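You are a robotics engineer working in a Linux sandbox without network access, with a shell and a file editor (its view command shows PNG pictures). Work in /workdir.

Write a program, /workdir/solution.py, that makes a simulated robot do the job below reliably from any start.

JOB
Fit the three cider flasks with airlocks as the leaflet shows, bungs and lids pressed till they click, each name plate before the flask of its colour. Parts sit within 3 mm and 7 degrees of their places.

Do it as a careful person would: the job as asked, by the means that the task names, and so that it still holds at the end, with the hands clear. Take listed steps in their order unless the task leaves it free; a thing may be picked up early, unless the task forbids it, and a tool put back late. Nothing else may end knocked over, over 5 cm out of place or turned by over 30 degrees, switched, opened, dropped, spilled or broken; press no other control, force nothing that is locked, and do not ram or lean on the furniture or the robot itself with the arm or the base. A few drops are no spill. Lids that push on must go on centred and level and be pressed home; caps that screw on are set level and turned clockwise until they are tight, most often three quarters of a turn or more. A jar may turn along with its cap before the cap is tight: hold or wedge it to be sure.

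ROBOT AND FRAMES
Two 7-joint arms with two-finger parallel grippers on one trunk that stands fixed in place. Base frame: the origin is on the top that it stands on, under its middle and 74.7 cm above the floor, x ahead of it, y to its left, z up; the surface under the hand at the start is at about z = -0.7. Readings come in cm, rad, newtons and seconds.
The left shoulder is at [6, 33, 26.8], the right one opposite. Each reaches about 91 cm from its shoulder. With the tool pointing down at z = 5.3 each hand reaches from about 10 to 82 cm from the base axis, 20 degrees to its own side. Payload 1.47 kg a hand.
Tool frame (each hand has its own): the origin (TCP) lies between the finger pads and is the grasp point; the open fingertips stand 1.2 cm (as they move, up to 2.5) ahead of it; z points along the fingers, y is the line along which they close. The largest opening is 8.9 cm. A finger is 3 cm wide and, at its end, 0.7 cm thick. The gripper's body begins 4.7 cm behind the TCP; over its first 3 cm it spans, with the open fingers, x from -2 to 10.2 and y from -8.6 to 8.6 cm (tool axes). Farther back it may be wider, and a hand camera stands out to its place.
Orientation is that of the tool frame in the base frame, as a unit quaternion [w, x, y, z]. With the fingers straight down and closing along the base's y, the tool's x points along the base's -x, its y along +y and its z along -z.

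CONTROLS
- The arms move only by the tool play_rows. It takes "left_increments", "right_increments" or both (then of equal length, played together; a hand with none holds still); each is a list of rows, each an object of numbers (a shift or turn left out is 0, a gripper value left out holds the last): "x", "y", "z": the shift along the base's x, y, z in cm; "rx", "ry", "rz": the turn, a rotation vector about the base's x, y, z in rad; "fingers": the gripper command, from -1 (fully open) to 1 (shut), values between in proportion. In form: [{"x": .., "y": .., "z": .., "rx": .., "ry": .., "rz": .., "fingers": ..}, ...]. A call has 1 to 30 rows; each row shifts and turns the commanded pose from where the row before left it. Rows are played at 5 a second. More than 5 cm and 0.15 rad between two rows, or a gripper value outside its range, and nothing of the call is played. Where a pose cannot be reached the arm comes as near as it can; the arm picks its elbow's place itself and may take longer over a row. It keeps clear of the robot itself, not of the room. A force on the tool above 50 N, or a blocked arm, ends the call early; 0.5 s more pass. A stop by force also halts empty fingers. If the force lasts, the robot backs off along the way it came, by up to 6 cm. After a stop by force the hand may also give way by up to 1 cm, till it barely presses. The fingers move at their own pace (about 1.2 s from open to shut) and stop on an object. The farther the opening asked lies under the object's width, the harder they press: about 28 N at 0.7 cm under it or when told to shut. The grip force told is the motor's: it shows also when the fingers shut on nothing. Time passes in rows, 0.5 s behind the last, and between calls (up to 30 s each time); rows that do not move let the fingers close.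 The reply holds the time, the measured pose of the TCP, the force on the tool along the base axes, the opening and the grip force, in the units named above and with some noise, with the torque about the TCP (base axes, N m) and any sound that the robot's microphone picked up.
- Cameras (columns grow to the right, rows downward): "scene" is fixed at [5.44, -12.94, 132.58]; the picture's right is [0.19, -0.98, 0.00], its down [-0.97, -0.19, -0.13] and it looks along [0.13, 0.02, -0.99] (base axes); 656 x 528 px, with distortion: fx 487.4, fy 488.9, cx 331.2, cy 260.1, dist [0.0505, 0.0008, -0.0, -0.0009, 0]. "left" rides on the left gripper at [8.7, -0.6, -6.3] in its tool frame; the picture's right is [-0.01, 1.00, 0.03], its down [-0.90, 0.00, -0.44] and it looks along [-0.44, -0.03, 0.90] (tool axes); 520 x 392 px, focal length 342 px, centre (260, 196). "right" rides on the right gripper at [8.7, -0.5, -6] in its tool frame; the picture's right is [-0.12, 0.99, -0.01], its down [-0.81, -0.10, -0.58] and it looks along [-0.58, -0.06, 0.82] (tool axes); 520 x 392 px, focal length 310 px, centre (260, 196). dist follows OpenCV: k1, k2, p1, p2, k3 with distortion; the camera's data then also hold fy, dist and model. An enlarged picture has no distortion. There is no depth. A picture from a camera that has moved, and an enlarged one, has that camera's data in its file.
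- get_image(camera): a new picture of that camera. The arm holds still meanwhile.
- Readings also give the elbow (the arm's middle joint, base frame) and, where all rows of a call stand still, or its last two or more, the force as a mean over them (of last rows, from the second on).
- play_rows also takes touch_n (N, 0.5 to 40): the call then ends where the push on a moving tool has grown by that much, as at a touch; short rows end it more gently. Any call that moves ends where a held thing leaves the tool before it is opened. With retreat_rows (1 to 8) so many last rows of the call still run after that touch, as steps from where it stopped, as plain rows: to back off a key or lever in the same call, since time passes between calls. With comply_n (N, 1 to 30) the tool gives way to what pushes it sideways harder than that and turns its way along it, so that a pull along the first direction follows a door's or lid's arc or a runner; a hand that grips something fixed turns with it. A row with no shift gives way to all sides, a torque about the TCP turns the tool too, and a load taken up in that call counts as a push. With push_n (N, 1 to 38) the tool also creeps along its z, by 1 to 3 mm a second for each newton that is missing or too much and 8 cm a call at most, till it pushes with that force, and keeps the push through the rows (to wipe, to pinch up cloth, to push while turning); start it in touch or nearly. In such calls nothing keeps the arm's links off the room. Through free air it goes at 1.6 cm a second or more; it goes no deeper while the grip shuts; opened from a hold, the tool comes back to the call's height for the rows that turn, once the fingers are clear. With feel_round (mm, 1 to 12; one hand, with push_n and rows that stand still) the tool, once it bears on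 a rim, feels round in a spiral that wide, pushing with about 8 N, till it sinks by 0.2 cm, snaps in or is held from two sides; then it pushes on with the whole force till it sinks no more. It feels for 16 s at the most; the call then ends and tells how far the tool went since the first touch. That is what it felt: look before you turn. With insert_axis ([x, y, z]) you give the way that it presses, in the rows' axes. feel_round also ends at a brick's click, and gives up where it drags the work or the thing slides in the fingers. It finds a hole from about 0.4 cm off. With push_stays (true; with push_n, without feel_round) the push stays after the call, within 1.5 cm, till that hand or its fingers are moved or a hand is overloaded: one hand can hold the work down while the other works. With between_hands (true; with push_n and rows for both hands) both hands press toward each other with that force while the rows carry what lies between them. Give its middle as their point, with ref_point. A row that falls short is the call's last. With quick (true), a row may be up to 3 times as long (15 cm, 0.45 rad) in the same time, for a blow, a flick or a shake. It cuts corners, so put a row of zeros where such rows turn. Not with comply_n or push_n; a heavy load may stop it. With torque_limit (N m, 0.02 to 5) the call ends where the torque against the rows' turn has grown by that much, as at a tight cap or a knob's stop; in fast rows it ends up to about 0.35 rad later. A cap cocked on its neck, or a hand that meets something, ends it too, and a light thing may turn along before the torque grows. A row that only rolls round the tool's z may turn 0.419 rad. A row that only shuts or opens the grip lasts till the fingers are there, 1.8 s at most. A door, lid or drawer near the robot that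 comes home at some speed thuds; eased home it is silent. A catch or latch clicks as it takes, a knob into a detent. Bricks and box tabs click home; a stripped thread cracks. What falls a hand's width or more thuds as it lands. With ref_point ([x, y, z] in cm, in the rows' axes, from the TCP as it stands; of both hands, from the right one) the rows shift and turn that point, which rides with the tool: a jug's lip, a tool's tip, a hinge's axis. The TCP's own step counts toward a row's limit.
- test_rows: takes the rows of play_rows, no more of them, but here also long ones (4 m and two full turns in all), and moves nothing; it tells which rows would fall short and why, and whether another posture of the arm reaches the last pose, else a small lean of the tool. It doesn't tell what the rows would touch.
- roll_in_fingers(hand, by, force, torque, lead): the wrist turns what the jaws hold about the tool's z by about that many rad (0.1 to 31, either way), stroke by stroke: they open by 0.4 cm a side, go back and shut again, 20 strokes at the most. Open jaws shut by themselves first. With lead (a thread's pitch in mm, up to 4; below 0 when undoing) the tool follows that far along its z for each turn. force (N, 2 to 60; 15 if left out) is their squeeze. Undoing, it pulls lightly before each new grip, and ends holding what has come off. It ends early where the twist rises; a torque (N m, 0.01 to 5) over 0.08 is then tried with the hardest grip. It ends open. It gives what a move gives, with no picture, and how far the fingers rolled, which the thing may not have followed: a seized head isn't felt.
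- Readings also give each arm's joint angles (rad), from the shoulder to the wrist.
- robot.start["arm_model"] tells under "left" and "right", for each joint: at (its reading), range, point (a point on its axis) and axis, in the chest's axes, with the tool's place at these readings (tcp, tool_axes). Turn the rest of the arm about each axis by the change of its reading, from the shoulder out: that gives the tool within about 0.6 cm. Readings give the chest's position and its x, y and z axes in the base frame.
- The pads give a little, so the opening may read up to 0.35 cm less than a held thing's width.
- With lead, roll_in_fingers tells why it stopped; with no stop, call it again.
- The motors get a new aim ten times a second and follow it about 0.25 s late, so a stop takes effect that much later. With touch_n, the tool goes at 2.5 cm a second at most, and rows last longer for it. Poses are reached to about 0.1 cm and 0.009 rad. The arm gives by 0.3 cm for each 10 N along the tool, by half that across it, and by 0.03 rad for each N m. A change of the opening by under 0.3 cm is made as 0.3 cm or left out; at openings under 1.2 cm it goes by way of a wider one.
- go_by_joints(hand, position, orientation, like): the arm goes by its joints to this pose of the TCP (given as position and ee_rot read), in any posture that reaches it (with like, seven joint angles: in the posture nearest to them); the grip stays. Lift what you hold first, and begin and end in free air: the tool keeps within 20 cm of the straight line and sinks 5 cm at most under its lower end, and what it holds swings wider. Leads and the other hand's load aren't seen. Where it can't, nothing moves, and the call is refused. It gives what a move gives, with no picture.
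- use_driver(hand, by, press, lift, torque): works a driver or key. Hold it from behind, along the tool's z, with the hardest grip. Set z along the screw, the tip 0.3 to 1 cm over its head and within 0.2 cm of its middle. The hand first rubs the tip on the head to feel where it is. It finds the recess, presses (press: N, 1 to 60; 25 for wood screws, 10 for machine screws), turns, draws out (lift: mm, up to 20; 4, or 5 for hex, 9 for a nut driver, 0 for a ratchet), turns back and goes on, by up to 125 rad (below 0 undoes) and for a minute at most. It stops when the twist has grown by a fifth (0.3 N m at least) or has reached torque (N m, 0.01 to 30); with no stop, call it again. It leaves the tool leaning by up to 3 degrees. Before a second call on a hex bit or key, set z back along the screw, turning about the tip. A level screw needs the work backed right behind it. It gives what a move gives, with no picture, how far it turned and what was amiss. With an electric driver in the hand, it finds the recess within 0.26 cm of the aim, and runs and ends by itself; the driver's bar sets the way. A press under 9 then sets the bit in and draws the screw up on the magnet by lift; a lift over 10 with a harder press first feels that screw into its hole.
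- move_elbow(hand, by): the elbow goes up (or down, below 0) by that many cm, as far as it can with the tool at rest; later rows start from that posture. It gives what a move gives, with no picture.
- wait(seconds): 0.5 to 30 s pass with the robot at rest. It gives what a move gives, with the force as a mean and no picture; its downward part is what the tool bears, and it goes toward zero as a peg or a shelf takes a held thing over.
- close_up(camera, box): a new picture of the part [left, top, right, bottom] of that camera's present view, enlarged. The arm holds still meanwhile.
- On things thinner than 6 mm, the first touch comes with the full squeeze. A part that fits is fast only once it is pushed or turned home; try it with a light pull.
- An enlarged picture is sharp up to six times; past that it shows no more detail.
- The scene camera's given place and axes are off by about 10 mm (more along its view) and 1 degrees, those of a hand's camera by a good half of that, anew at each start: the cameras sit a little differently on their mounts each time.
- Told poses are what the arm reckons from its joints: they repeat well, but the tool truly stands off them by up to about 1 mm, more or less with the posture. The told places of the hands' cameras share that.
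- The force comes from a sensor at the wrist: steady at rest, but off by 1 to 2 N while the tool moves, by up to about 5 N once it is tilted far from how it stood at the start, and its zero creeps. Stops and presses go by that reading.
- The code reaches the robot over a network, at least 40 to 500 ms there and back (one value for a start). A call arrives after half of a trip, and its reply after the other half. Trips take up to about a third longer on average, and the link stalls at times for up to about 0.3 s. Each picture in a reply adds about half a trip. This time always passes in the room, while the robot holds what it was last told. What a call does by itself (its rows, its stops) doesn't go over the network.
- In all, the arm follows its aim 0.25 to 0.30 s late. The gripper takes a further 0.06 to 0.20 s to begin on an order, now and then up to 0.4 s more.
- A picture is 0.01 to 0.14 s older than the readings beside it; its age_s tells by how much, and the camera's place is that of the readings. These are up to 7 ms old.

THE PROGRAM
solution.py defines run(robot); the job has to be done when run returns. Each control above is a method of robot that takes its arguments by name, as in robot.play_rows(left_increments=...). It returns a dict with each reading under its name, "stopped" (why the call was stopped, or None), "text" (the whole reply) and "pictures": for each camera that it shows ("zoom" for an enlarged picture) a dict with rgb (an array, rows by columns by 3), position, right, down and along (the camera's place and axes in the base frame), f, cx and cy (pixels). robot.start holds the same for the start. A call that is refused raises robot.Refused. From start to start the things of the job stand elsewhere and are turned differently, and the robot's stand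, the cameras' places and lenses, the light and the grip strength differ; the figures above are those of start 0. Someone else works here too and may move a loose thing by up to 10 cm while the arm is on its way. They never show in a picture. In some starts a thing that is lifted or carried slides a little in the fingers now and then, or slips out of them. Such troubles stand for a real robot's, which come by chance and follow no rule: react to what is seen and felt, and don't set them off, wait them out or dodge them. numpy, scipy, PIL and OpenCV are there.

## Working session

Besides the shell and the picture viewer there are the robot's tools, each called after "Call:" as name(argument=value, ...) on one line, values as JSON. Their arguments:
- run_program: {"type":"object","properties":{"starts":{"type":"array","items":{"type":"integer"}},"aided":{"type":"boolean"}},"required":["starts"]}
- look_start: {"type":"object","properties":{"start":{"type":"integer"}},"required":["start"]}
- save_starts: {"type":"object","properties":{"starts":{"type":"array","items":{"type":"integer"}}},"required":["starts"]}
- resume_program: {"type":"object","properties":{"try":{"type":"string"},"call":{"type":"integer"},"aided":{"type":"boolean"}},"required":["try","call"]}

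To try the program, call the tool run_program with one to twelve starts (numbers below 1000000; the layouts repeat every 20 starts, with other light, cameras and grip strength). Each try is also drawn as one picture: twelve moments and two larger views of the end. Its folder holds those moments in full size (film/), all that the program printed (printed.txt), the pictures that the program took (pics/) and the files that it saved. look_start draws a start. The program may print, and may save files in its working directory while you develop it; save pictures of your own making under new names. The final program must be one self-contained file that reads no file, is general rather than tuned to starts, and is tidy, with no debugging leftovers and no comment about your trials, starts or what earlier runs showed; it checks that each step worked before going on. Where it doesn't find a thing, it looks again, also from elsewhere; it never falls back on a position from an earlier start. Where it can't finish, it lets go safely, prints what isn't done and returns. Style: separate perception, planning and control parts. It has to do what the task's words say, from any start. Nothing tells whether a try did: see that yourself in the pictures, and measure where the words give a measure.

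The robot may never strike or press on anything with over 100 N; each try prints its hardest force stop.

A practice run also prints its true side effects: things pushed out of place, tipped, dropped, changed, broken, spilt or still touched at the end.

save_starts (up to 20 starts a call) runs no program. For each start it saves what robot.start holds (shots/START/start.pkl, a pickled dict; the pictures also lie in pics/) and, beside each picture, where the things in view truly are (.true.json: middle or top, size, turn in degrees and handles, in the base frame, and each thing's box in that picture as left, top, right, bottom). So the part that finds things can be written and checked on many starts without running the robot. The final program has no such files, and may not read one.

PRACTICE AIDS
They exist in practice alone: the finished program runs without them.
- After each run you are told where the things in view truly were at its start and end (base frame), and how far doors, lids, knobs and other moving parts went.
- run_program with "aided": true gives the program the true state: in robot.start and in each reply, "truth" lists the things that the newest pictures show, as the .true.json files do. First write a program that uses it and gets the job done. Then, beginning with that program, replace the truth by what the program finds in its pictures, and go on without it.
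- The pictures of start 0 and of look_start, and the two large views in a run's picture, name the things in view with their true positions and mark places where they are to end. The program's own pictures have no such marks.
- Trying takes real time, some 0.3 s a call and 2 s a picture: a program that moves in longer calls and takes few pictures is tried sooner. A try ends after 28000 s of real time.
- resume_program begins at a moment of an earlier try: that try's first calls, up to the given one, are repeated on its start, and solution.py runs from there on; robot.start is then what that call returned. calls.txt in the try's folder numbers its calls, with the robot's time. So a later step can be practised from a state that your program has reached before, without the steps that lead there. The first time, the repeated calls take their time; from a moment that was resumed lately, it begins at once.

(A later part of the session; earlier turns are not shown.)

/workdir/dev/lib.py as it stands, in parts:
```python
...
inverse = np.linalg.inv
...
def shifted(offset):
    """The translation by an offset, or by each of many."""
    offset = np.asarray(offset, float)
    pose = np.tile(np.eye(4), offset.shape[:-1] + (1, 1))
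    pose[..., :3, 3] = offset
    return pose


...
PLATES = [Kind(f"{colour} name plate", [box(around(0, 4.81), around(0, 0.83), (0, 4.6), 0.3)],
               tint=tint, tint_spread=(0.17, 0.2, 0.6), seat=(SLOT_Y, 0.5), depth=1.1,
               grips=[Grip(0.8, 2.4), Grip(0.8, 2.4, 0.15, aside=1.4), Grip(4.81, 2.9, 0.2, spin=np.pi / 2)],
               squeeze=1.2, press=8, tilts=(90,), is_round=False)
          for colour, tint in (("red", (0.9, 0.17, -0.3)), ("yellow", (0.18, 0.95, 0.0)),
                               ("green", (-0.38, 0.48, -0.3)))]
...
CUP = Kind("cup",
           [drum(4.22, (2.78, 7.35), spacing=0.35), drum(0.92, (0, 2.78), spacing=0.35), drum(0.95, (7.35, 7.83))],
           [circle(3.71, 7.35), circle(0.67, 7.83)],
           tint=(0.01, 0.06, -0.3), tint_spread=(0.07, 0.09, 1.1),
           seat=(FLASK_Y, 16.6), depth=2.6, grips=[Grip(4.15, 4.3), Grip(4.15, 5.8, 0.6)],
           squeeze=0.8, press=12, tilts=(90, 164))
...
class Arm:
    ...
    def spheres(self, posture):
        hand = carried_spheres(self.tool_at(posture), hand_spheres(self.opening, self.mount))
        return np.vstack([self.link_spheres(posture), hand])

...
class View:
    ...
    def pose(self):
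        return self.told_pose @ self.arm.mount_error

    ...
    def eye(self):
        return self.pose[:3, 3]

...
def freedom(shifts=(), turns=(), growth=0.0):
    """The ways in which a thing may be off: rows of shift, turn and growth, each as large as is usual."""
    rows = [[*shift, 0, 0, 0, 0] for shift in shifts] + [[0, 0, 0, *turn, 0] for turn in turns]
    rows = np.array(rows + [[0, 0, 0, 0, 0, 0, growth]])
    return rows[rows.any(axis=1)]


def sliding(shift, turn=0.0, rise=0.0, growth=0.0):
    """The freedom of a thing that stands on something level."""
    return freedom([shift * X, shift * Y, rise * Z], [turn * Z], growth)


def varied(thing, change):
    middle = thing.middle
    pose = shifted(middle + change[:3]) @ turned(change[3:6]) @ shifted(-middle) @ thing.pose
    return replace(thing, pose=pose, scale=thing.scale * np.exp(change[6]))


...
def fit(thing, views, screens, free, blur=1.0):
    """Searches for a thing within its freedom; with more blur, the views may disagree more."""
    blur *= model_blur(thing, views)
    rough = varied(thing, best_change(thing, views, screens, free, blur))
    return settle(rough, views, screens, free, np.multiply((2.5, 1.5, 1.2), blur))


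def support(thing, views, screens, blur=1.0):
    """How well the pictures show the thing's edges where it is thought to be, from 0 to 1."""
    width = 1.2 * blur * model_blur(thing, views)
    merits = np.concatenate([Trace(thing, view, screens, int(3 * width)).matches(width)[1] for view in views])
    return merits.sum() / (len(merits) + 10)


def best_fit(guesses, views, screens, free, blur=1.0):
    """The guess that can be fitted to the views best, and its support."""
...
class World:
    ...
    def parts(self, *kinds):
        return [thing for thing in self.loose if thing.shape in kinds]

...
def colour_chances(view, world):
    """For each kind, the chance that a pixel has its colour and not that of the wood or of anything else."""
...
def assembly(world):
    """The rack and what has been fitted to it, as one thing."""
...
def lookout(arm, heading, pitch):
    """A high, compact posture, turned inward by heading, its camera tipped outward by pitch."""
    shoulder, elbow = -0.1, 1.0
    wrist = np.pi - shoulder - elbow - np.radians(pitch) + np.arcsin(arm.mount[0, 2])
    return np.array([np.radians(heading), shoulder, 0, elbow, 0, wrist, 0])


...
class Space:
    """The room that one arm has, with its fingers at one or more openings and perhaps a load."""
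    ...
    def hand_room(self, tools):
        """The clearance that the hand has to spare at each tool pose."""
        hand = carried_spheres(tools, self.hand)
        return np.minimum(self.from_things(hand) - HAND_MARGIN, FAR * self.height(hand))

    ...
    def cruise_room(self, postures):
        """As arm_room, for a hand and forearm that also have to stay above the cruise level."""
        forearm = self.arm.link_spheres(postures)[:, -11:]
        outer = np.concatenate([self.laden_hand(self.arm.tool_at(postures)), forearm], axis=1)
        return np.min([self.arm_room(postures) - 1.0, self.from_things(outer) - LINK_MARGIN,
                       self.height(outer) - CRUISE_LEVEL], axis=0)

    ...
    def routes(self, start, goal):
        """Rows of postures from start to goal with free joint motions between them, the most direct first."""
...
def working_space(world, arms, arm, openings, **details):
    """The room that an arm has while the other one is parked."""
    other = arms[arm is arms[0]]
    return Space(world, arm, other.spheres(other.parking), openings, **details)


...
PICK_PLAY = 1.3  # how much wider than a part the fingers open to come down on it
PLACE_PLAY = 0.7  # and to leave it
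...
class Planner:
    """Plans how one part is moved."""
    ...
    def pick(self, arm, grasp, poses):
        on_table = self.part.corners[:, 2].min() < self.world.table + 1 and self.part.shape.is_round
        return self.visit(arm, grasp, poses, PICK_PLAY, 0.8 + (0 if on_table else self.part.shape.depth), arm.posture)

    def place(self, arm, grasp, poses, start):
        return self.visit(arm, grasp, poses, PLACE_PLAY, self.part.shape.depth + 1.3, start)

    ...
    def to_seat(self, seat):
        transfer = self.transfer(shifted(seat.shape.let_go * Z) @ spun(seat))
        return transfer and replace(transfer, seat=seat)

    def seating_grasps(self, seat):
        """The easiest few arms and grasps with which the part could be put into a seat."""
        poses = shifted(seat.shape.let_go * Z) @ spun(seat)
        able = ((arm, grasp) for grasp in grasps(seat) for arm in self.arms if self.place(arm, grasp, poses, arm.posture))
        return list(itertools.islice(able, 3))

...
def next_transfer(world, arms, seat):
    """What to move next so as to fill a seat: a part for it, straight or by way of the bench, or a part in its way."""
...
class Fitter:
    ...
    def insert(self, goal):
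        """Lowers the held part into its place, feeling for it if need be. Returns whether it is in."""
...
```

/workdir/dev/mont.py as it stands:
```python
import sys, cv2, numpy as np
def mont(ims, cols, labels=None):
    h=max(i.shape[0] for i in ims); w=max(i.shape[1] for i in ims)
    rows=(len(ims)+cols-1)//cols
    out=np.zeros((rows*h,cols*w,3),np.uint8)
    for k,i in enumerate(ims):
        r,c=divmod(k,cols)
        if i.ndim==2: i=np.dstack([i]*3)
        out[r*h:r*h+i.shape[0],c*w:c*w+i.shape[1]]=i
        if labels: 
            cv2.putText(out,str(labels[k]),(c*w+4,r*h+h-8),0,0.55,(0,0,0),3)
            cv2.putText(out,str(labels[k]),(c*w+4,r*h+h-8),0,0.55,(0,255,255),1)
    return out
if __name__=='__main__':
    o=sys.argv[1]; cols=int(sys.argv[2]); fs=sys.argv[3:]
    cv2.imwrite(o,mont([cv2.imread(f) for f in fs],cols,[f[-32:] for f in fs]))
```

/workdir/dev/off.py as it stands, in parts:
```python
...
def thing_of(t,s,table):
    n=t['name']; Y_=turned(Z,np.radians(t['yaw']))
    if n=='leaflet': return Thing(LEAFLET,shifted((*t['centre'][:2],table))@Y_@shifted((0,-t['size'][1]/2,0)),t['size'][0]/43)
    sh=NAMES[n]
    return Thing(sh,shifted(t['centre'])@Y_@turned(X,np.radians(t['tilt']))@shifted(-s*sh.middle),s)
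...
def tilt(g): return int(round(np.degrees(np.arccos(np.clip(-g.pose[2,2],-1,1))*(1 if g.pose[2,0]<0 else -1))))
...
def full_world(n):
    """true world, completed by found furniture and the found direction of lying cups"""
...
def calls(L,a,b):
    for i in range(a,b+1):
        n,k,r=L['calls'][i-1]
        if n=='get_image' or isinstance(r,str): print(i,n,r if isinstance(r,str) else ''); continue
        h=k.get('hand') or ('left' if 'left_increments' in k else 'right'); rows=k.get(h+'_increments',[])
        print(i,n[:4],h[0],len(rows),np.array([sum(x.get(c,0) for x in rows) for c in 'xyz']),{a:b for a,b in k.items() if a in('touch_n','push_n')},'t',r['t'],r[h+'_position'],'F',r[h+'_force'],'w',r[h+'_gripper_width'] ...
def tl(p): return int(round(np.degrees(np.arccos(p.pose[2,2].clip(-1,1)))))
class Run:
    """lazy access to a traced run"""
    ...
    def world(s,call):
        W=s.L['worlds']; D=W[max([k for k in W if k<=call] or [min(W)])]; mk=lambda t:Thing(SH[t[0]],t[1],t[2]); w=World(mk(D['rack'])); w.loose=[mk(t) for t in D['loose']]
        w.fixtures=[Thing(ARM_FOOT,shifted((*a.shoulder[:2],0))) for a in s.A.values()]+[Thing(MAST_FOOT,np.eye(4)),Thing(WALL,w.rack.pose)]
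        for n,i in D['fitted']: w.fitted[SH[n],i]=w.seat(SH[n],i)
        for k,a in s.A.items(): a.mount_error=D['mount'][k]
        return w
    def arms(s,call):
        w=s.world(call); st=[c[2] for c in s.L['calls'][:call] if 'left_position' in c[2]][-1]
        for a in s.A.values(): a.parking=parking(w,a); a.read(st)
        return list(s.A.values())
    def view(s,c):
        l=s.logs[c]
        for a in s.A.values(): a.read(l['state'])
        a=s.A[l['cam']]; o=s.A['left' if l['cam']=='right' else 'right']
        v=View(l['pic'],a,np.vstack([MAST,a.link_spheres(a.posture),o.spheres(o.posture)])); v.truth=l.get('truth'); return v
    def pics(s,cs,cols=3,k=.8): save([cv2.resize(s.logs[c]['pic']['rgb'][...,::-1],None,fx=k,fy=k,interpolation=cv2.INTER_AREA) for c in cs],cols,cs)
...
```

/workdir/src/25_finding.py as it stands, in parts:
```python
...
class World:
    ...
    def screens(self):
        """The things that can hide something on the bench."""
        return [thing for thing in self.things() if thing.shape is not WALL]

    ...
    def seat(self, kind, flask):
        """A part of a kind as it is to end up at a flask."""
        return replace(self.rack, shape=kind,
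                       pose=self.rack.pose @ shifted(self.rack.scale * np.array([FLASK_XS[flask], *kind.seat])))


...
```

```bash
cd /workdir; cat > tmp/t.py <<'E'
import sys; sys.path.insert(0,'/workdir/dev')
from off import *
R=Run('022')
calls(R.L,66,85); calls(R.L,184,205)
for c in (50,57,66,76,78,85,183,194,196,198,205):
    for t in R.logs[c]['truth']:
        if 'plate' in t['name']: print(c,t['name'],t['centre'],t['yaw'],t['tilt'],t['foot_top_z'])
R.pics([50,57,76,85,194,205],3,1.0)
E
python tmp/t.py; grep -A3 -B3 "refused\|no free way" runs/022*/printed.txt | cut -c1-330
```

```text
66 get_image 
67 play r 1 [ 0.05  0.11 -0.01] {'touch_n': 4.0} t 156.3 [38.4, -51.63, 7.26] F [0.4, -0.2, 0.6] w 2.08 0.0  
68 play r 4 [ 0.   -0.02 -1.93] {'touch_n': 4.0} t 158.1 [38.41, -51.62, 5.36] F [0.6, -0.4, 0.6] w 2.08 0.0  
69 play r 2 [0 0 0] {} t 159.8 [38.4, -51.62, 5.36] F [0.7, -0.2, 0.6] w 0.79 28.6  
70 play r 1 [ 0.   -0.01  1.9 ] {} t 160.9 [38.43, -51.61, 7.24] F [0.5, -0.1, 0.3] w 0.79 28.0  
71 play r 3 [1.87 4.56 5.43] {} t 162.5 [40.21, -47.02, 12.63] F [0.5, -0.2, 0.2] w 0.79 27.4  
72 play r 9 [-0.08 -0.08 24.09] {} t 165.8 [40.2, -47.11, 36.71] F [0.6, -0.2, 0.4] w 0.79 28.1  
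73 go_b r 0 [0 0 0] {} t 167.9 [18.28, 1.06, 36.74] F [0.6, -0.3, 0.7] w 0.79 28.2  
74 play r 9 [ -4.03 -11.25 -24.1 ] {} t 170.5 [14.27, -10.17, 12.56] F [0.8, -0.4, 0.8] w 0.79 27.9  
75 play r 3 [ 2.43 -4.89 -4.94] {} t 171.8 [16.76, -15.05, 7.62] F [0.5, -0.5, 0.5] w 0.79 27.6  
76 get_image 
77 play r 2 [0.03 0.25 1.41] {} t 173.4 [16.75, -14.84, 9.01] F [0.5, -0.3, 1.0] w 0.79 28.4  
78 get_image 
79 play r 1 [-0.    0.13 -0.14] {} t 174.8 [16.82, -14.7, 8.93] F [1.1, -0.7, 0.5] w 0.79 28.1  
80 play r 13 [-0.07 -0.01 -3.24] {'touch_n': 4.0} t 177.7 [16.73, -14.66, 6.67] F [1.0, -0.7, 1.3] w 0.79 27.7 stopped in row 11 (right hand): the force on the tool changed by as much as was asked; the 
81 play r 5 [ 0.    0.   -1.06] {'touch_n': 8} t 179.0 [16.74, -14.64, 6.66] F [0.5, -0.7, 1.3] w 0.79 27.9 stopped in row 3 (right hand): the force on the tool changed by as much as was asked; the  
82 play r 2 [0 0 0] {} t 180.3 [16.65, -14.62, 6.67] F [0.4, -0.4, 0.8] w 1.48 0.0  
83 play r 1 [ 0.17 -0.08  2.26] {} t 181.3 [16.86, -14.71, 8.95] F [0.6, -0.3, 0.6] w 1.48 0.0  
84 play r 3 [-2.59  4.54  3.61] {} t 182.7 [14.21, -10.22, 12.51] F [0.6, -0.4, 0.8] w 1.48 0.1  
85 get_image 
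184 play r 2 [ 0.32 -0.01 -0.51] {'touch_n': 4.0} t 383.5 [53.31, -44.89, 6.66] F [0.8, -0.5, 0.5] w 2.11 0.0  
185 play r 4 [ 0.02 -0.01 -1.87] {'touch_n': 4.0} t 385.1 [53.39, -44.92, 4.71] F [0.9, -0.6, 0.5] w 2.11 0.1  
186 play r 2 [0 0 0] {} t 386.9 [53.38, -44.91, 4.71] F [0.8, -0.7, 0.5] w 0.79 28.0  
187 play r 1 [-0.07  0.02  1.95] {} t 388.6 [53.32, -44.84, 6.64] F [1.0, -0.3, 0.7] w 0.79 27.2  
188 play r 3 [-4.51 -0.05  6.05] {} t 390.0 [48.76, -44.83, 12.75] F [0.8, -0.5, 0.2] w 0.79 28.0  
189 play r 9 [ 0.05 -0.2  24.12] {} t 392.6 [48.86, -45.15, 36.8] F [0.8, -0.8, 0.2] w 0.79 27.8  
190 go_b r 0 [0 0 0] {} t 394.8 [39.25, -48.89, 50.98] F [0.5, -0.2, 0.4] w 0.79 28.1  
191 go_b r 0 [0 0 0] {} t 397.4 [16.74, -48.05, 36.81] F [0.2, 0.2, -0.9] w 0.79 27.6  
192 play r 8 [ -0.05   0.03 -23.5 ] {} t 399.9 [16.65, -47.99, 13.25] F [0.4, 0.5, -0.9] w 0.79 28.3  
193 play r 3 [ 1.88  4.42 -5.57] {} t 401.3 [18.47, -43.66, 7.68] F [0.4, 0.4, -1.1] w 0.79 27.4  
194 get_image 
195 play r 2 [ 0.15 -0.08  0.94] {} t 402.9 [18.71, -43.73, 8.63] F [0.3, 0.3, -0.8] w 0.79 28.3  
196 get_image 
197 play r 1 [-0.16  0.19 -0.43] {} t 404.3 [18.55, -43.48, 8.23] F [0.5, 0.3, -0.8] w 0.79 28.1  
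198 get_image 
199 play r 1 [ 0.03 -0.15  0.18] {} t 405.7 [18.57, -43.68, 8.45] F [0.2, 0.4, -1.0] w 0.79 27.6  
200 play r 13 [ 0.01  0.05 -3.22] {'touch_n': 4.0} t 408.5 [18.62, -43.67, 6.26] F [0.3, 0.4, -0.1] w 0.79 28.2 stopped in row 11 (right hand): the force on the tool changed by as much as was asked; the 
201 play r 5 [ 0.    0.   -1.06] {'touch_n': 8} t 409.9 [18.62, -43.68, 6.26] F [0.4, 0.5, -0.3] w 0.79 27.7 stopped in row 3 (right hand): the force on the tool changed by as much as was asked; the  
202 play r 2 [0 0 0] {} t 411.2 [18.62, -43.68, 6.26] F [0.4, 0.4, -0.6] w 1.48 0.0  
203 play r 1 [-0.05  0.    2.19] {} t 412.2 [18.55, -43.72, 8.5] F [0.3, -0.3, -1.1] w 1.48 0.0  
204 play r 3 [-1.9  -4.27  4.75] {} t 413.5 [16.64, -47.89, 13.19] F [0.1, 0.5, -1.0] w 1.48 0.1  
205 get_image 
50 red name plate [37.6, -53.7, 2.4] 69.0 0 [0.1, 4.6]
50 yellow name plate [17.6, -29.4, 4.7] -87.0 0 [2.4, 6.9]
50 green name plate [32.1, -68.0, 2.4] -111.0 0 [0.1, 4.6]
57 red name plate [37.6, -53.7, 2.4] 69.0 0 [0.1, 4.6]
57 yellow name plate [17.7, -29.4, 2.3] -86.0 0 [0.0, 4.5]
57 green name plate [32.1, -68.0, 2.4] -111.0 0 [0.1, 4.6]
66 red name plate [37.6, -53.7, 2.4] 69.0 0 [0.1, 4.6]
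66 yellow name plate [17.7, -29.4, 2.3] -86.0 0 [0.0, 4.5]
66 green name plate [32.1, -68.0, 2.4] -111.0 0 [0.1, 4.6]
76 red name plate [16.9, -17.1, 4.1] 94.0 8 [1.5, 6.6]
76 yellow name plate [17.7, -29.4, 2.3] -86.0 0 [0.0, 4.5]
76 green name plate [32.1, -68.0, 2.4] -111.0 0 [0.1, 4.6]
78 red name plate [16.9, -16.8, 5.5] 94.0 8 [2.9, 8.0]
78 yellow name plate [17.7, -29.4, 2.3] -86.0 0 [0.0, 4.5]
78 green name plate [32.1, -68.0, 2.4] -111.0 0 [0.1, 4.6]
85 red name plate [16.9, -17.0, 2.8] 94.0 16 [0.0, 5.6]
85 yellow name plate [17.7, -29.4, 2.3] -86.0 0 [0.0, 4.5]
85 green name plate [32.1, -68.0, 2.4] -111.0 0 [0.1, 4.6]
183 red name plate [16.9, -17.0, 2.8] 94.0 16 [0.0, 5.6]
183 yellow name plate [17.7, -29.4, 2.3] -86.0 0 [0.0, 4.5]
183 green name plate [55.3, -44.9, 1.8] -180.0 0 [-0.5, 4.0]
194 red name plate [16.9, -17.0, 2.8] 94.0 16 [0.0, 5.6]
194 yellow name plate [17.7, -29.4, 2.3] -86.0 0 [0.0, 4.5]
194 green name plate [18.4, -41.7, 4.8] -86.0 0 [2.5, 7.0]
196 red name plate [16.9, -17.0, 2.8] 94.0 16 [0.0, 5.6]
196 yellow name plate [17.7, -29.4, 2.3] -86.0 0 [0.0, 4.5]
196 green name plate [18.6, -42.1, 5.5] -86.0 6 [3.0, 8.0]
198 red name plate [16.9, -17.0, 2.8] 94.0 16 [0.0, 5.6]
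198 yellow name plate [17.7, -29.4, 2.3] -86.0 0 [0.0, 4.5]
198 green name plate [18.5, -41.8, 5.1] -87.0 6 [2.6, 7.6]
205 red name plate [16.9, -17.0, 2.8] 94.0 16 [0.0, 5.6]
205 yellow name plate [17.7, -29.4, 2.3] -86.0 0 [0.0, 4.5]
205 green name plate [18.5, -41.8, 2.8] -86.0 16 [0.0, 5.6]
  85  183 find_seated [ 0.1  -0.26  0.  ] err[ 0.03 -0.38 -0.53]/16 
  86  186 next_transfer ======== right green name plate@[ 32.06 -67.97   2.38]/0 w0.8 tilt 45->45 seat True q[ 0.77  0.84 -1.26  2.6  -0.    0.22  1.57] q[ 0.4  -0.32 -1.57  2.75 -0.    1.12 -2.67] 
  87  189 set_fingers 2.09 -> 2.08 0.0 
Setback: the right arm has no free way.
  87  189 next_transfer ======== right green name plate@[ 32.06 -67.97   2.38]/0 w0.8 tilt 38->38 seat True q[ 0.7   0.69 -1.28  2.59 -0.    0.23 -1.68] q[ 1.33  0.21 -2.35  2.82  0.45  1.14  0.1 ] 
  88  193 set_fingers 2.09 -> 2.08 0.1 
Setback: the right arm has no free way.
  88  193 next_transfer ======== right green name plate@[ 32.06 -67.97   2.38]/0 w0.8 tilt 67->67 seat True q[ 0.56  0.71 -0.96  2.45 -1.12  0.69  2.68] q[ 0.17  1.36 -1.29  2.33  0.89  2.18  2.41] 
  89  196 set_fingers 2.09 -> 2.08 0.0 
  92  203 follow_up green name plate@[ 32.11 -67.91   2.38]/0 err[ 0.01  0.09 -0.02]/0 share 0.86 like 0.59 losses [] 
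  94  207 follow_up green name plate@[ 32.11 -67.9    2.38]/0 err[ 0.01  0.1  -0.02]/0 share 0.46 like 0.54 losses [] 
  97  212 set_fingers -0.41 -> 0.79 27.7 
Setback: the right arm has no free way.
 104  227 find_held moved [-0.03  0.02 -0.04] 0.0deg err[0.08 0.09 0.01]/0 
 106  231 sink 4.0 -> -0.02 side [-0.04  0.06] clicks 0 
 107  232 set_fingers 1.49 -> 1.48 0.0 
--
 328  635 find_seated [ 0.09  0.03 -0.  ] err[-0.04  0.03 -0.01]/0 
 329  637 next_transfer ======== right cup@[19.62 -6.09  1.6 ]/90 w4.1 tilt 76->15 seat True q[-2.7   1.19 -0.92  2.88 -0.    0.47  2.  ] q[-0.32 -0.55 -0.05  2.49 -0.    1.46  0.1 ] 
 330  640 set_fingers 5.38 -> 5.44 0.0 
Setback: the right arm has no free way.
 330  640 next_transfer ======== right cup@[19.62 -6.09  1.6 ]/90 w4.1 tilt 21->75 seat True q[ 0.83 -0.13  0.55  2.82 -0.55  0.58 -1.65] q[ 0.79 -0.68 -1.69  2.29  0.26  1.74 -2.27] 
 331  644 set_fingers 5.38 -> 5.44 0.0 
 334  650 follow_up cup@[19.63 -6.15  1.6 ]/90 err[-0.07 -0.05  0.1 ]/90 share 1.00 like 0.68 losses [[ 33.78 -63.67   1.52]] 
```

View /workdir/tmp/a.jpg

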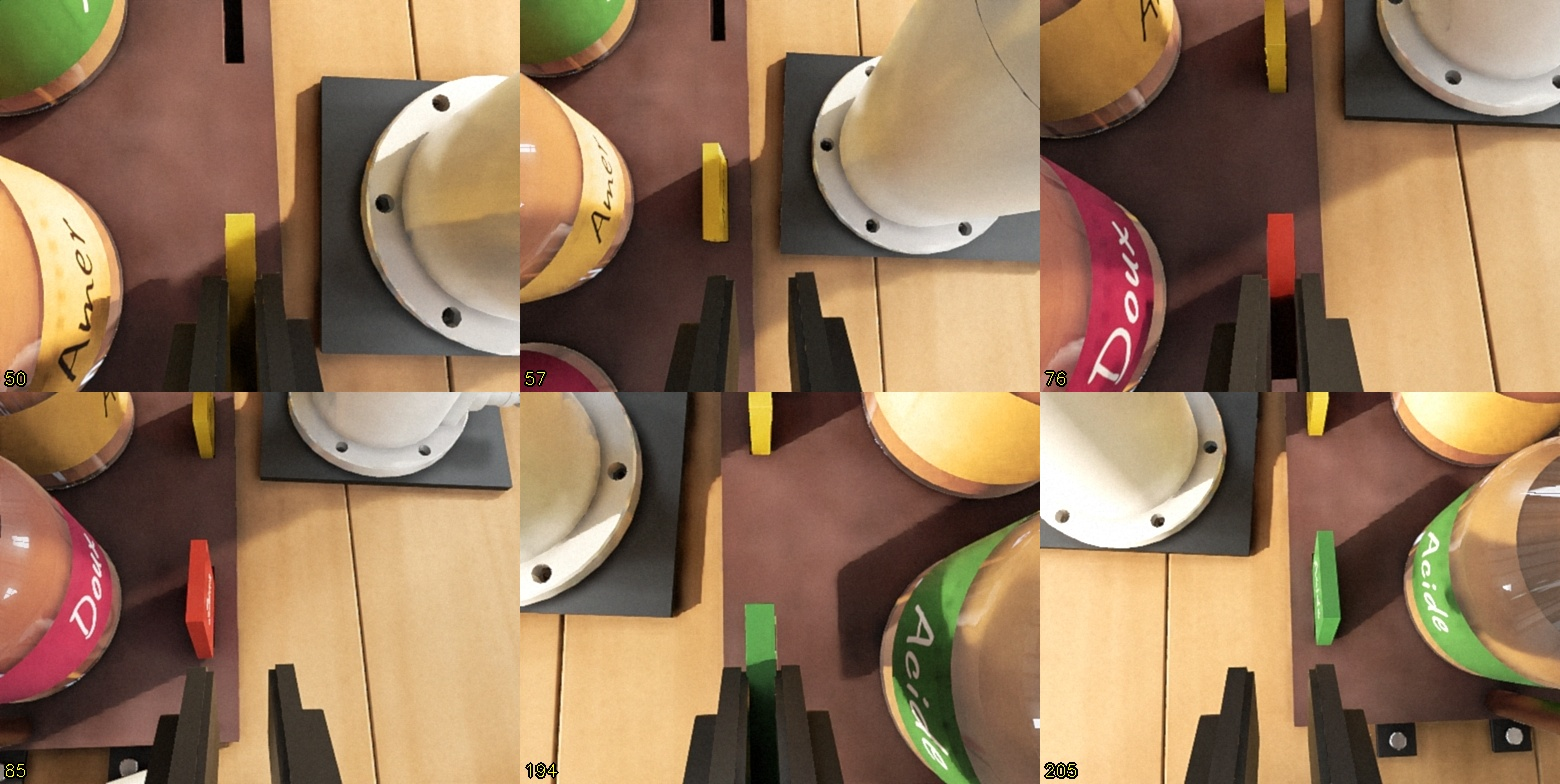

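```bash
cd /workdir; cat src/25_finding.py | sed -n 1,95p; cat > tmp/t.py <<'E'
import sys; sys.path.insert(0,'/workdir/dev')
from off import *
R=Run('022')
for c,k,f in ((57,1,1),(85,0,0),(205,2,2)):
    w=R.world(c); v=R.view(c); seat=w.seat(PLATES[k],f); colour_chances(v,w)
    whole=assembly(w); off=fit(whole,[v],[seat],sliding(0.15,0.004)).pose@inverse(whole.pose)
    s=replace(seat,pose=off@seat.pose); print(c,'off',s.middle-seat.middle,'support at seat',round(support(s,[v],w.screens()),2))
    p,sc=best_fit([s],[v],w.screens(),sliding(0.25)); print('  slide',p.middle-s.middle,round(sc,2))
    p,sc=best_fit([s],[v],w.screens(),sliding(0.08)); print('  tight',p.middle-s.middle,round(sc,2))
    x,y,z=s.pose[:3,:3].T
    for a in (-0.26,0.26):
        g=varied(s,np.r_[0.5*Z,a*y,0]); p,sc=best_fit([g],[v],w.screens(),freedom([0.3*x,0.1*y],[0.03*y])); print('  cocked',a,p.middle-s.middle,tl(p),round(sc,2))
E
python tmp/t.py
```

```text
# ======================================================================================
# Perception: finding the things on the table
# ======================================================================================

MAP_CORNER = np.array([-40.0, -120.0, 0.0])
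MAP_SIZE = np.array([170, 240])


@dataclass
class World:
    """What is known of the bench and the things on it."""

    rack: Thing = None
    fixtures: list = field(default_factory=list)
    loose: list = field(default_factory=list)
    fitted: dict = field(default_factory=dict)  # by kind and flask
    losses: list = field(default_factory=list)  # places where something has gone missing

    @property
    def table(self):
        return self.rack.pose[2, 3] if self.rack else -0.5

    def over_bench(self, points):
        """Whether each point is over the bench and clear of its borders."""
        return np.all(np.abs(carried(inverse(self.rack.pose), points) - BENCH.middle)[..., :2] < BENCH.solids[0].half[:2] - 3, axis=-1)

    def bench_grid(self, pitch):
        """Points on the bench, clear of its borders."""
        (left, front, _), (right, back, _) = BENCH.corners.min(axis=0) + 4, BENCH.corners.max(axis=0) - 4
        x, y = np.meshgrid(np.arange(left, right + 1, pitch), np.arange(front, back + 1, pitch))
        return carried(self.rack.pose, np.stack([x, y, 0 * x], axis=-1))

    def floor_at(self, spot):
        """The height of the bench at a spot, or that of the low thing which stands there."""
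        heights = self.table + np.arange(0, 6, 0.1)
        column = spot * (1, 1, 0) + np.outer(heights + 0.05, Z)
        room = np.min([thing.distance(column) for thing in [self.rack, *self.parts(BLOCK, REST)]], axis=0)
        return heights[np.argmax(room > 0)]

    def things(self, but=()):
        known = [self.rack, *self.fixtures, *self.loose, *self.fitted.values()]
        return [thing for thing in known if thing and thing not in but]

    def screens(self):
        """The things that can hide something on the bench."""
        return [thing for thing in self.things() if thing.shape is not WALL]

    def parts(self, *kinds):
        return [thing for thing in self.loose if thing.shape in kinds]

    def missing(self, shape):
        """How many things of a shape have yet to be found."""
        return (len(FLASK_XS) if shape in AIRLOCK else 1) - sum(thing.shape is shape for thing in self.things())

    def without(self, thing):
        return replace(self, loose=[other for other in self.loose if other is not thing])

    def admit(self, things):
        """Takes in things, in their order, as long as any of their shape are missing."""
        for thing in things:
            if self.missing(thing.shape) and thing not in self.loose:
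                self.loose.append(thing)

    def lose(self, thing):
        self.loose = self.without(thing).loose
        self.losses.append(np.append(thing.middle[:2], self.table + 2))

    def seat(self, kind, flask):
        """A part of a kind as it is to end up at a flask."""
        return replace(self.rack, shape=kind,
                       pose=self.rack.pose @ shifted(self.rack.scale * np.array([FLASK_XS[flask], *kind.seat])))


def mean_of_views(layers, weights):
    """A weighted mean that fades where no view has any weight."""
    return sum(layer * weight for layer, weight in zip(layers, weights)) / (sum(weights) + np.float32(1))


def peaks_of(scores, count, apart):
    """Rows and columns of the highest cells that have no higher one near them."""
    tops = np.argwhere((scores >= cv2.dilate(scores, np.ones((apart, apart), np.uint8))) & (scores > 0))
    return tops[np.argsort(-scores[tuple(tops.T)])[:count]]


def edge_map(views, masks, height):
    """The edges that the views agree on at a height, as the cosine and sine of twice their direction."""
    frame, fine, layers, weights = shifted(MAP_CORNER + (-0.25, -0.25, height)), tuple(2 * MAP_SIZE), [], []
    for view, mask in zip(views, masks):
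        plan = view.seen_from_above(cv2.GaussianBlur(view.rgb, (0, 0), 1.0), frame, fine, 0.5)
        dx, dy = (cv2.Sobel(plan, -1, *order) / (4 * length(plan) + 160)[..., None] for order in ((1, 0), (0, 1)))
        doubled = np.stack([(dy * dy - dx * dx).sum(axis=2), -2 * (dx * dy).sum(axis=2)], axis=-1)
        doubled /= (length(doubled) + (2 * EDGE_CONTRAST) ** 2)[..., None]
        weight = cv2.erode(view.seen_from_above(mask, frame, fine, 0.5), np.ones((5, 5), np.uint8))
        layers.append(cv2.resize(doubled, tuple(MAP_SIZE), interpolation=cv2.INTER_AREA))
        weights.append(cv2.resize(weight, tuple(MAP_SIZE), interpolation=cv2.INTER_AREA)[..., None])
57 off [0.06 0.02 0.  ] support at seat 0.52
  slide [ 0.07 -0.    0.  ] 0.7
  tight [ 0.07 -0.    0.  ] 0.7
  cocked -0.26 [0.   0.02 0.5 ] 4 0.59
  cocked 0.26 [-0.03  0.3   0.5 ] 8 0.48
85 off [0.08 0.05 0.  ] support at seat 0.32
  slide [ 0.12 -0.25  0.  ] 0.45
  tight [ 0.11 -0.2   0.  ] 0.44
  cocked -0.26 [0.02 0.01 0.5 ] 2 0.37
  cocked 0.26 [0.01 0.14 0.5 ] 15 0.71
205 off [ 0.03 -0.1   0.  ] support at seat 0.3
  slide [0.04 0.37 0.  ] 0.37
  tight [0.06 0.04 0.  ] 0.34
  cocked -0.26 [ 0.01 -0.1   0.5 ] 15 0.7
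  cocked 0.26 [-0.03  0.75  0.5 ] 16 0.25
```

```bash
cd /workdir; sed -n '/^def is_upright/,/^def /p;/^def resting/,/^def /p' src/25_finding.py; cat > tmp/t.py <<'E'
import sys; sys.path.insert(0,'/workdir/dev')
from off import *
for run in ('022',):
  R=Run(run)
  for m in re.finditer(r'^ *(\d+) +\d+ find_seated',R.txt,re.M):
    c=int(m[1]); w=R.world(c); v=R.view(c); w2=R.world(c+3); (k,f),=set(w2.fitted)-set(w.fitted)
    seat=w.seat(k,f); colour_chances(v,w); w.loose=[t for t in w.loose]
    whole=assembly(w); off=fit(whole,[v],[seat],sliding(0.15,0.004,0.2*k.is_round)).pose@inverse(whole.pose)
    s=replace(seat,pose=off@seat.pose); print(c,k.name,'off',s.middle-seat.middle,end=' ')
    p,sc=best_fit([s],[v],w.screens(),sliding(0.25)); print('  slide',p.middle-s.middle,round(sc,2),end=' ')
    p,sc2=best_fit([s],[v],w.screens(),freedom(0.3*np.eye(3),0.15*np.eye(3))); print('  free',p.middle-s.middle,tl(p),round(sc2,2),round(sc2/sc,2))
R=Run('022')
for c,k,f in ((50,1,1),(194,2,2),(104,2,2)):
    w=R.world(c); v=R.view(c); t=[t for t in v.truth if t['name']==PLATES[k].name][0]; p=thing_of(t,w.rack.scale,w.table); x,y,z=p.pose[:3,:3].T
    for col in (0,1):
      if col: colour_chances(v,w)
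      print(c,col,[round(float((best_fit([replace(p,pose=shifted(d*x)@p.pose)],[v],(),freedom([0.5*x,0.1*y]))[0].middle-p.middle)@x),2) for d in (-1.0,-.6,-.3,0,.3,.6,1.0)])
E
python tmp/t.py
```

```text
def is_upright(part):
    return part.pose[2, 2] > 0.8


def turned_over(part, turn):
def resting(shape, scale, attitude, floor, spot=(0, 0)):
    """A thing that lies in an attitude on a floor of some height, with its middle over a spot."""
    thing = Thing(shape, attitude, scale)
    x, y = spot[:2] - thing.middle[:2]
    return replace(thing, pose=shifted((x, y, floor - thing.corners[:, 2].min())) @ attitude)


57 yellow name plate off [0.06 0.02 0.  ]   slide [ 0.07 -0.    0.  ] 0.7   free [0.06 0.01 0.06] 0 0.71 1.01
85 red name plate off [0.08 0.05 0.  ]   slide [ 0.12 -0.25  0.  ] 0.45   free [0.07 0.05 0.26] 15 0.7 1.55
205 green name plate off [ 0.03 -0.1   0.  ]   slide [0.04 0.37 0.  ] 0.37   free [0.07 0.02 0.15] 14 0.7 1.9
302 cup off [ 0.01 -0.05  0.01]   slide [-0.08  0.04  0.  ] 0.62   free [0.05 0.05 0.15] 0 0.68 1.1
328 cup off [0.11 0.07 0.11]   slide [-0.08 -0.08  0.  ] 0.58   free [ 0.03 -0.01  0.04] 1 0.63 1.09
353 cup off [ 0.   -0.16  0.13]   slide [0.02 0.02 0.  ] 0.73   free [ 0.02  0.05 -0.06] 0 0.74 1.02
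378 bell off [ 0.12 -0.05  0.14]   slide [-0.1  0.   0. ] 0.57   free [-0.32  0.13  0.45] 5 0.61 1.07
402 bell off [ 0.11 -0.05  0.16]   slide [-0.12  0.02  0.  ] 0.54   free [-0.37  0.1   0.29] 5 0.59 1.08
426 bell off [ 0.04 -0.08  0.09]   slide [-0.05  0.    0.  ] 0.54   free [-0.12  0.24  0.43] 5 0.58 1.07
50 0 [-0.11, -0.11, -0.11, -0.11, -0.11, 0.59, 1.22]
50 1 [-0.11, -0.11, -0.11, -0.11, -0.11, -0.11, 1.64]
194 0 [0.07, 0.07, 0.07, 0.07, 0.07, 0.07, 0.07]
194 1 [0.07, 0.07, 0.07, 0.07, 0.07, 0.07, 0.07]
104 0 [-0.96, -0.41, -0.11, -0.11, -0.11, 1.01, -0.11]
104 1 [-0.96, -0.41, -0.11, -0.11, -0.11, -0.11, -0.11]
```

```bash
cd /workdir; cat dev/par.sh; cat dev/plan_test.py; cat > tmp/t.py <<'E'
import sys; sys.path.insert(0,'/workdir/dev')
from off import *
for n in map(int,sys.argv[1:]):
    w,A,V=full_world(n); arms=list(A.values())
    for a in arms: a.posture=a.parking
    for f in (1,0,2):
        seat=w.seat(PLATES[f],f); part,=w.parts(PLATES[f]); t=Planner(w,arms,part).to_seat(seat)
        if not t:
            print(n,f,'none',[(a.side,round(g.width,1),tilt(g)) for a,g in Planner(w,arms,part).seating_grasps(seat)]); continue
        sp=working_space(w,arms,t.pick.arm,(t.grasp.width,t.grasp.width+PLACE_PLAY),ignore=[part])
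        room=[sp.hand_room(np.array([shifted(s*seat.pose[:3,1]+1.1*Z)@p for p in (t.place.goal,t.place.above)])).min() for s in (-.9,-.6,0,.6,.9)]
        print(n,f,t.pick.arm.side,round(t.grasp.width,1),tilt(t.grasp),t.grasp.pose[:3,3],np.array(room) if t.grasp.width<2 else '',flush=True)
        w.loose.remove(part); w.fitted[PLATES[f],f]=seat
E
time dev/par.sh tmp/t.py
```

```text
#!/bin/bash
# dev/par.sh script : runs the script on layouts 0-9 and 10-19 in parallel
export OMP_NUM_THREADS=1 OPENBLAS_NUM_THREADS=1
timeout 560 python "$@" 0 1 2 3 4 5 6 7 8 9 > /workdir/tmp/p1.txt 2>&1 &
timeout 560 python "$@" 10 11 12 13 14 15 16 17 18 19 > /workdir/tmp/p2.txt 2>&1; wait; cat /workdir/tmp/p1.txt /workdir/tmp/p2.txt
from off import *
for n in map(int,sys.argv[1:]):
    w,A,V=full_world(n); arms=list(A.values()); out=[]; t0=time.time()
    for kinds in (PLATES,[BUNG]*3,[CUP]*3,[BELL]*3,[LID]*3):
        for i in (1,0,2):
            k=kinds[i]; s=w.seat(k,i); o=''
            for _ in range(3):
                T=next_transfer(w,arms,s) if w.parts(k) else None
                o+='--' if not T else f"{'B'*(T.part.shape is not k)}{T.pick.arm.side[0]}{tilt(T.grasp)}{'' if k.is_round else 'ef'[int(T.grasp.width<2)]}"
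                if not T: break
                T.pick.arm.posture=T.place.entry_posture; b=arms[T.pick.arm is arms[0]]; b.posture=b.parking
                if T.seat: w.loose.remove(T.part); w.fitted[k,i]=s; break
                T.part.pose=T.place.goal@inverse(T.grasp.pose); o+='>'
            out.append(o)
        out.append('|')
    print(n,' '.join(out),'%.0fs'%(time.time()-t0),flush=True)
0 1 right 5.1 0 [-0.   -0.    5.33] 
0 0 right 5.1 0 [-0.   -0.    5.33] 
0 2 right 5.1 0 [-0.   -0.    5.33] 
1 1 left 4.5 23 [-0.   -0.24  5.44] 
1 0 left 4.5 8 [-0.   -0.06  5.21] 
1 2 right 4.5 0 [-0.   -0.    5.02] 
2 1 right 0.8 38 [-1.94  0.    5.27] [ 0.84  0.83  0.33 -0.07 -0.18]
2 0 right 0.8 -38 [1.94 0.   5.27] [ 1.11  0.83  0.33 -0.07 -0.18]
2 2 right 0.8 -60 [2.25 0.   4.94] [2.1  1.92 1.59 1.12 0.86]
3 1 right 0.8 38 [-1.94  0.    5.21] [ 0.5   0.59  0.05 -0.38 -0.46]
3 0 right 0.8 38 [-1.94  0.    5.21] [ 0.87  0.59  0.05 -0.38 -0.46]
3 2 right 0.8 -52 [2.16 0.   5.04] [1.42 1.21 0.78 0.27 0.05]
4 1 right 0.8 38 [-1.94  0.    5.34] [1.09 0.88 0.51 0.19 0.03]
4 0 right 4.9 0 [-0.   -0.    5.22] 
4 2 right 0.8 -38 [1.94 0.   5.34] [1.09 0.88 0.51 0.19 0.03]
5 1 none []
5 0 right 0.8 38 [-1.94  0.    5.39] [ 1.08  0.87  0.48  0.13 -0.02]
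5 2 right 0.8 -60 [2.25 0.   5.06] [2.15 1.96 1.6  1.28 1.13]
6 1 right 4.5 0 [-0.   -0.    5.05] 
6 0 right 4.5 0 [-0.   -0.    5.05] 
6 2 right 4.5 0 [-0.   -0.    5.05] 
7 1 right 4.5 0 [-0.   -0.    5.03] 
7 0 right 4.5 0 [-0.   -0.    5.03] 
7 2 right 4.5 0 [-0.   -0.    5.03] 
8 1 right 4.6 0 [-0.   -0.    5.09] 
8 0 right 4.6 0 [-0.   -0.    5.09] 
8 2 right 4.6 8 [-0.   -0.06  5.28] 
9 1 right 5.2 0 [-0.   -0.    5.37] 
9 0 right 5.2 0 [-0.   -0.    5.37] 
9 2 right 5.2 0 [-0.   -0.    5.37] 
10 1 right 4.5 0 [-0.   -0.    5.03] 
10 0 right 0.7 -38 [1.94 0.   5.13] [ 0.59  0.29 -0.29 -0.79 -0.81]
10 2 right 4.5 8 [-0.   -0.06  5.21] 
11 1 right 4.9 0 [-0.   -0.    5.21] 
11 0 left 0.8 38 [-1.94  0.    5.33] [0.65 0.76 0.52 0.2  0.01]
11 2 right 4.9 0 [-0.   -0.    5.21] 
12 1 right 0.8 38 [-1.94  0.    5.17] [ 0.72  0.43 -0.13 -0.58 -0.64]
12 0 right 4.5 0 [-0.   -0.    5.06] 
12 2 right 0.8 -45 [2.05 0.   5.11] [ 0.89  0.63  0.16 -0.13 -0.42]
13 1 right 5.1 0 [-0.   -0.    5.31] 
13 0 left 0.8 -38 [1.94 0.   5.44] [ 1.09  0.87  0.46  0.08 -0.09]
13 2 right 5.1 0 [-0.   -0.    5.31] 
14 1 right 4.8 0 [-0.  -0.   5.2] 
14 0 right 4.8 0 [-0.  -0.   5.2] 
14 2 right 4.8 0 [-0.  -0.   5.2] 
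15 1 right 0.8 38 [-1.94  0.    5.42] [-0.26 -0.07  0.33  0.09 -0.07]
15 0 right 0.8 -38 [1.94 0.   5.42] [ 1.08  0.87  0.46  0.09 -0.07]
15 2 right 0.8 38 [-1.94  0.    5.42] [ 1.08  0.87  0.46  0.09 -0.07]
16 1 none []
16 0 right 0.8 38 [-1.94  0.    5.3 ] [ 1.1   0.9   0.51  0.12 -0.06]
16 2 right 0.8 38 [-1.94  0.    5.3 ] [ 1.1   0.9   0.51  0.12 -0.06]
17 1 right 0.8 38 [-1.94  0.    5.26] [ 1.05  0.78  0.27 -0.14 -0.24]
17 0 right 4.7 0 [-0.   -0.    5.14] 
17 2 right 0.8 -45 [2.06 0.   5.19] [ 1.28  1.04  0.61  0.15 -0.14]
18 1 right 4.6 0 [-0.   -0.    5.11] 
18 0 right 4.6 0 [-0.   -0.    5.11] 
18 2 right 4.6 0 [-0.   -0.    5.11] 
19 1 right 0.8 38 [-1.94  0.    5.32] [ 1.09  0.89  0.53  0.21 -0.01]
19 0 right 0.8 38 [-1.94  0.    5.32] [ 1.09  0.89  0.53  0.21 -0.01]
19 2 right 0.8 38 [-1.94  0.    5.32] [ 1.09  0.89  0.53  0.21 -0.01]
real	1m8.645s
user	1m52.288s
sys	0m1.154s
```

```bash
cd /workdir; grep -n "square_up" src/*.py; cat dev/ed.py
cat > tmp/t.py <<'E'
import sys; sys.path.insert(0,'/workdir/dev')
from off import *
R=Run('022')
for c,k,f in ((86,PLATES[2],2),(329,CUP,2)):
    w=R.world(c); arms=R.arms(c); T=next_transfer(w,arms,w.seat(k,f)); a=T.pick.arm; o=arms[a is arms[0]]
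    sp=Space(w,a,o.spheres(o.posture),T.grasp.width+PICK_PLAY)
    s,g=a.posture,T.pick.entry_posture; print(s,g,sp.cruise_room(np.array([s,g])))
    t=time.time(); print(len(list(sp.routes(s,g))),time.time()-t)
    for q in (s,g):
        tk=lookout(a,0,-15); tk[[0,6]]=q[[0,6]]; print('to tucked',sp.cruise_room(np.linspace(q,tk,20)))
E
python tmp/t.py
```

```text
def ed(f,*pairs):
    f='/workdir/src/'+f if '/' not in f else f; s=open(f).read()
    for a,b in zip(pairs[::2],pairs[1::2]):
        if isinstance(a,tuple):
            i=s.index(a[0]); j=s.index(a[1],i+1) if a[1] else len(s); s=s[:i]+b+s[j:]
        else:
            assert s.count(a)==1,(s.count(a),a); s=s.replace(a,b)
    open(f,'w').write(s)
[ 2.23  0.45 -1.14  1.4  -0.04  2.21  2.49] [ 1.48  0.82 -2.2   2.25 -0.09  1.08  1.18] [0.3 0.3]
0 0.12391424179077148
to tucked [  0.3    0.3    0.3    0.3    0.3    0.3    0.3    0.3    0.3    0.3    0.03  -2.45  -4.82  -6.9   -8.32 -10.33 -12.52 -12.97 -11.26  -8.75]
to tucked [ 0.3   0.3  -0.42 -2.26 -3.88 -5.14 -5.95 -6.22 -5.88 -4.9  -3.27 -1.01  0.3   0.3   0.3   0.3   0.3   0.3   0.3   0.3 ]
[0.29 0.37 0.45 1.32 0.02 2.52 0.21] [-1.73  1.27 -2.24  2.78 -0.48  1.41  1.33] [0.3 0.3]
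0 0.22997546195983887
to tucked [0.3 0.3 0.3 0.3 0.3 0.3 0.3 0.3 0.3 0.3 0.3 0.3 0.3 0.3 0.3 0.3 0.3 0.3 0.3 0.3]
to tucked [  0.3    0.3    0.02  -1.42  -3.16  -5.43  -7.81  -9.92 -11.61 -12.54 -12.51 -11.38  -9.08  -5.62  -1.08   0.3    0.3    0.3    0.3    0.3 ]
```

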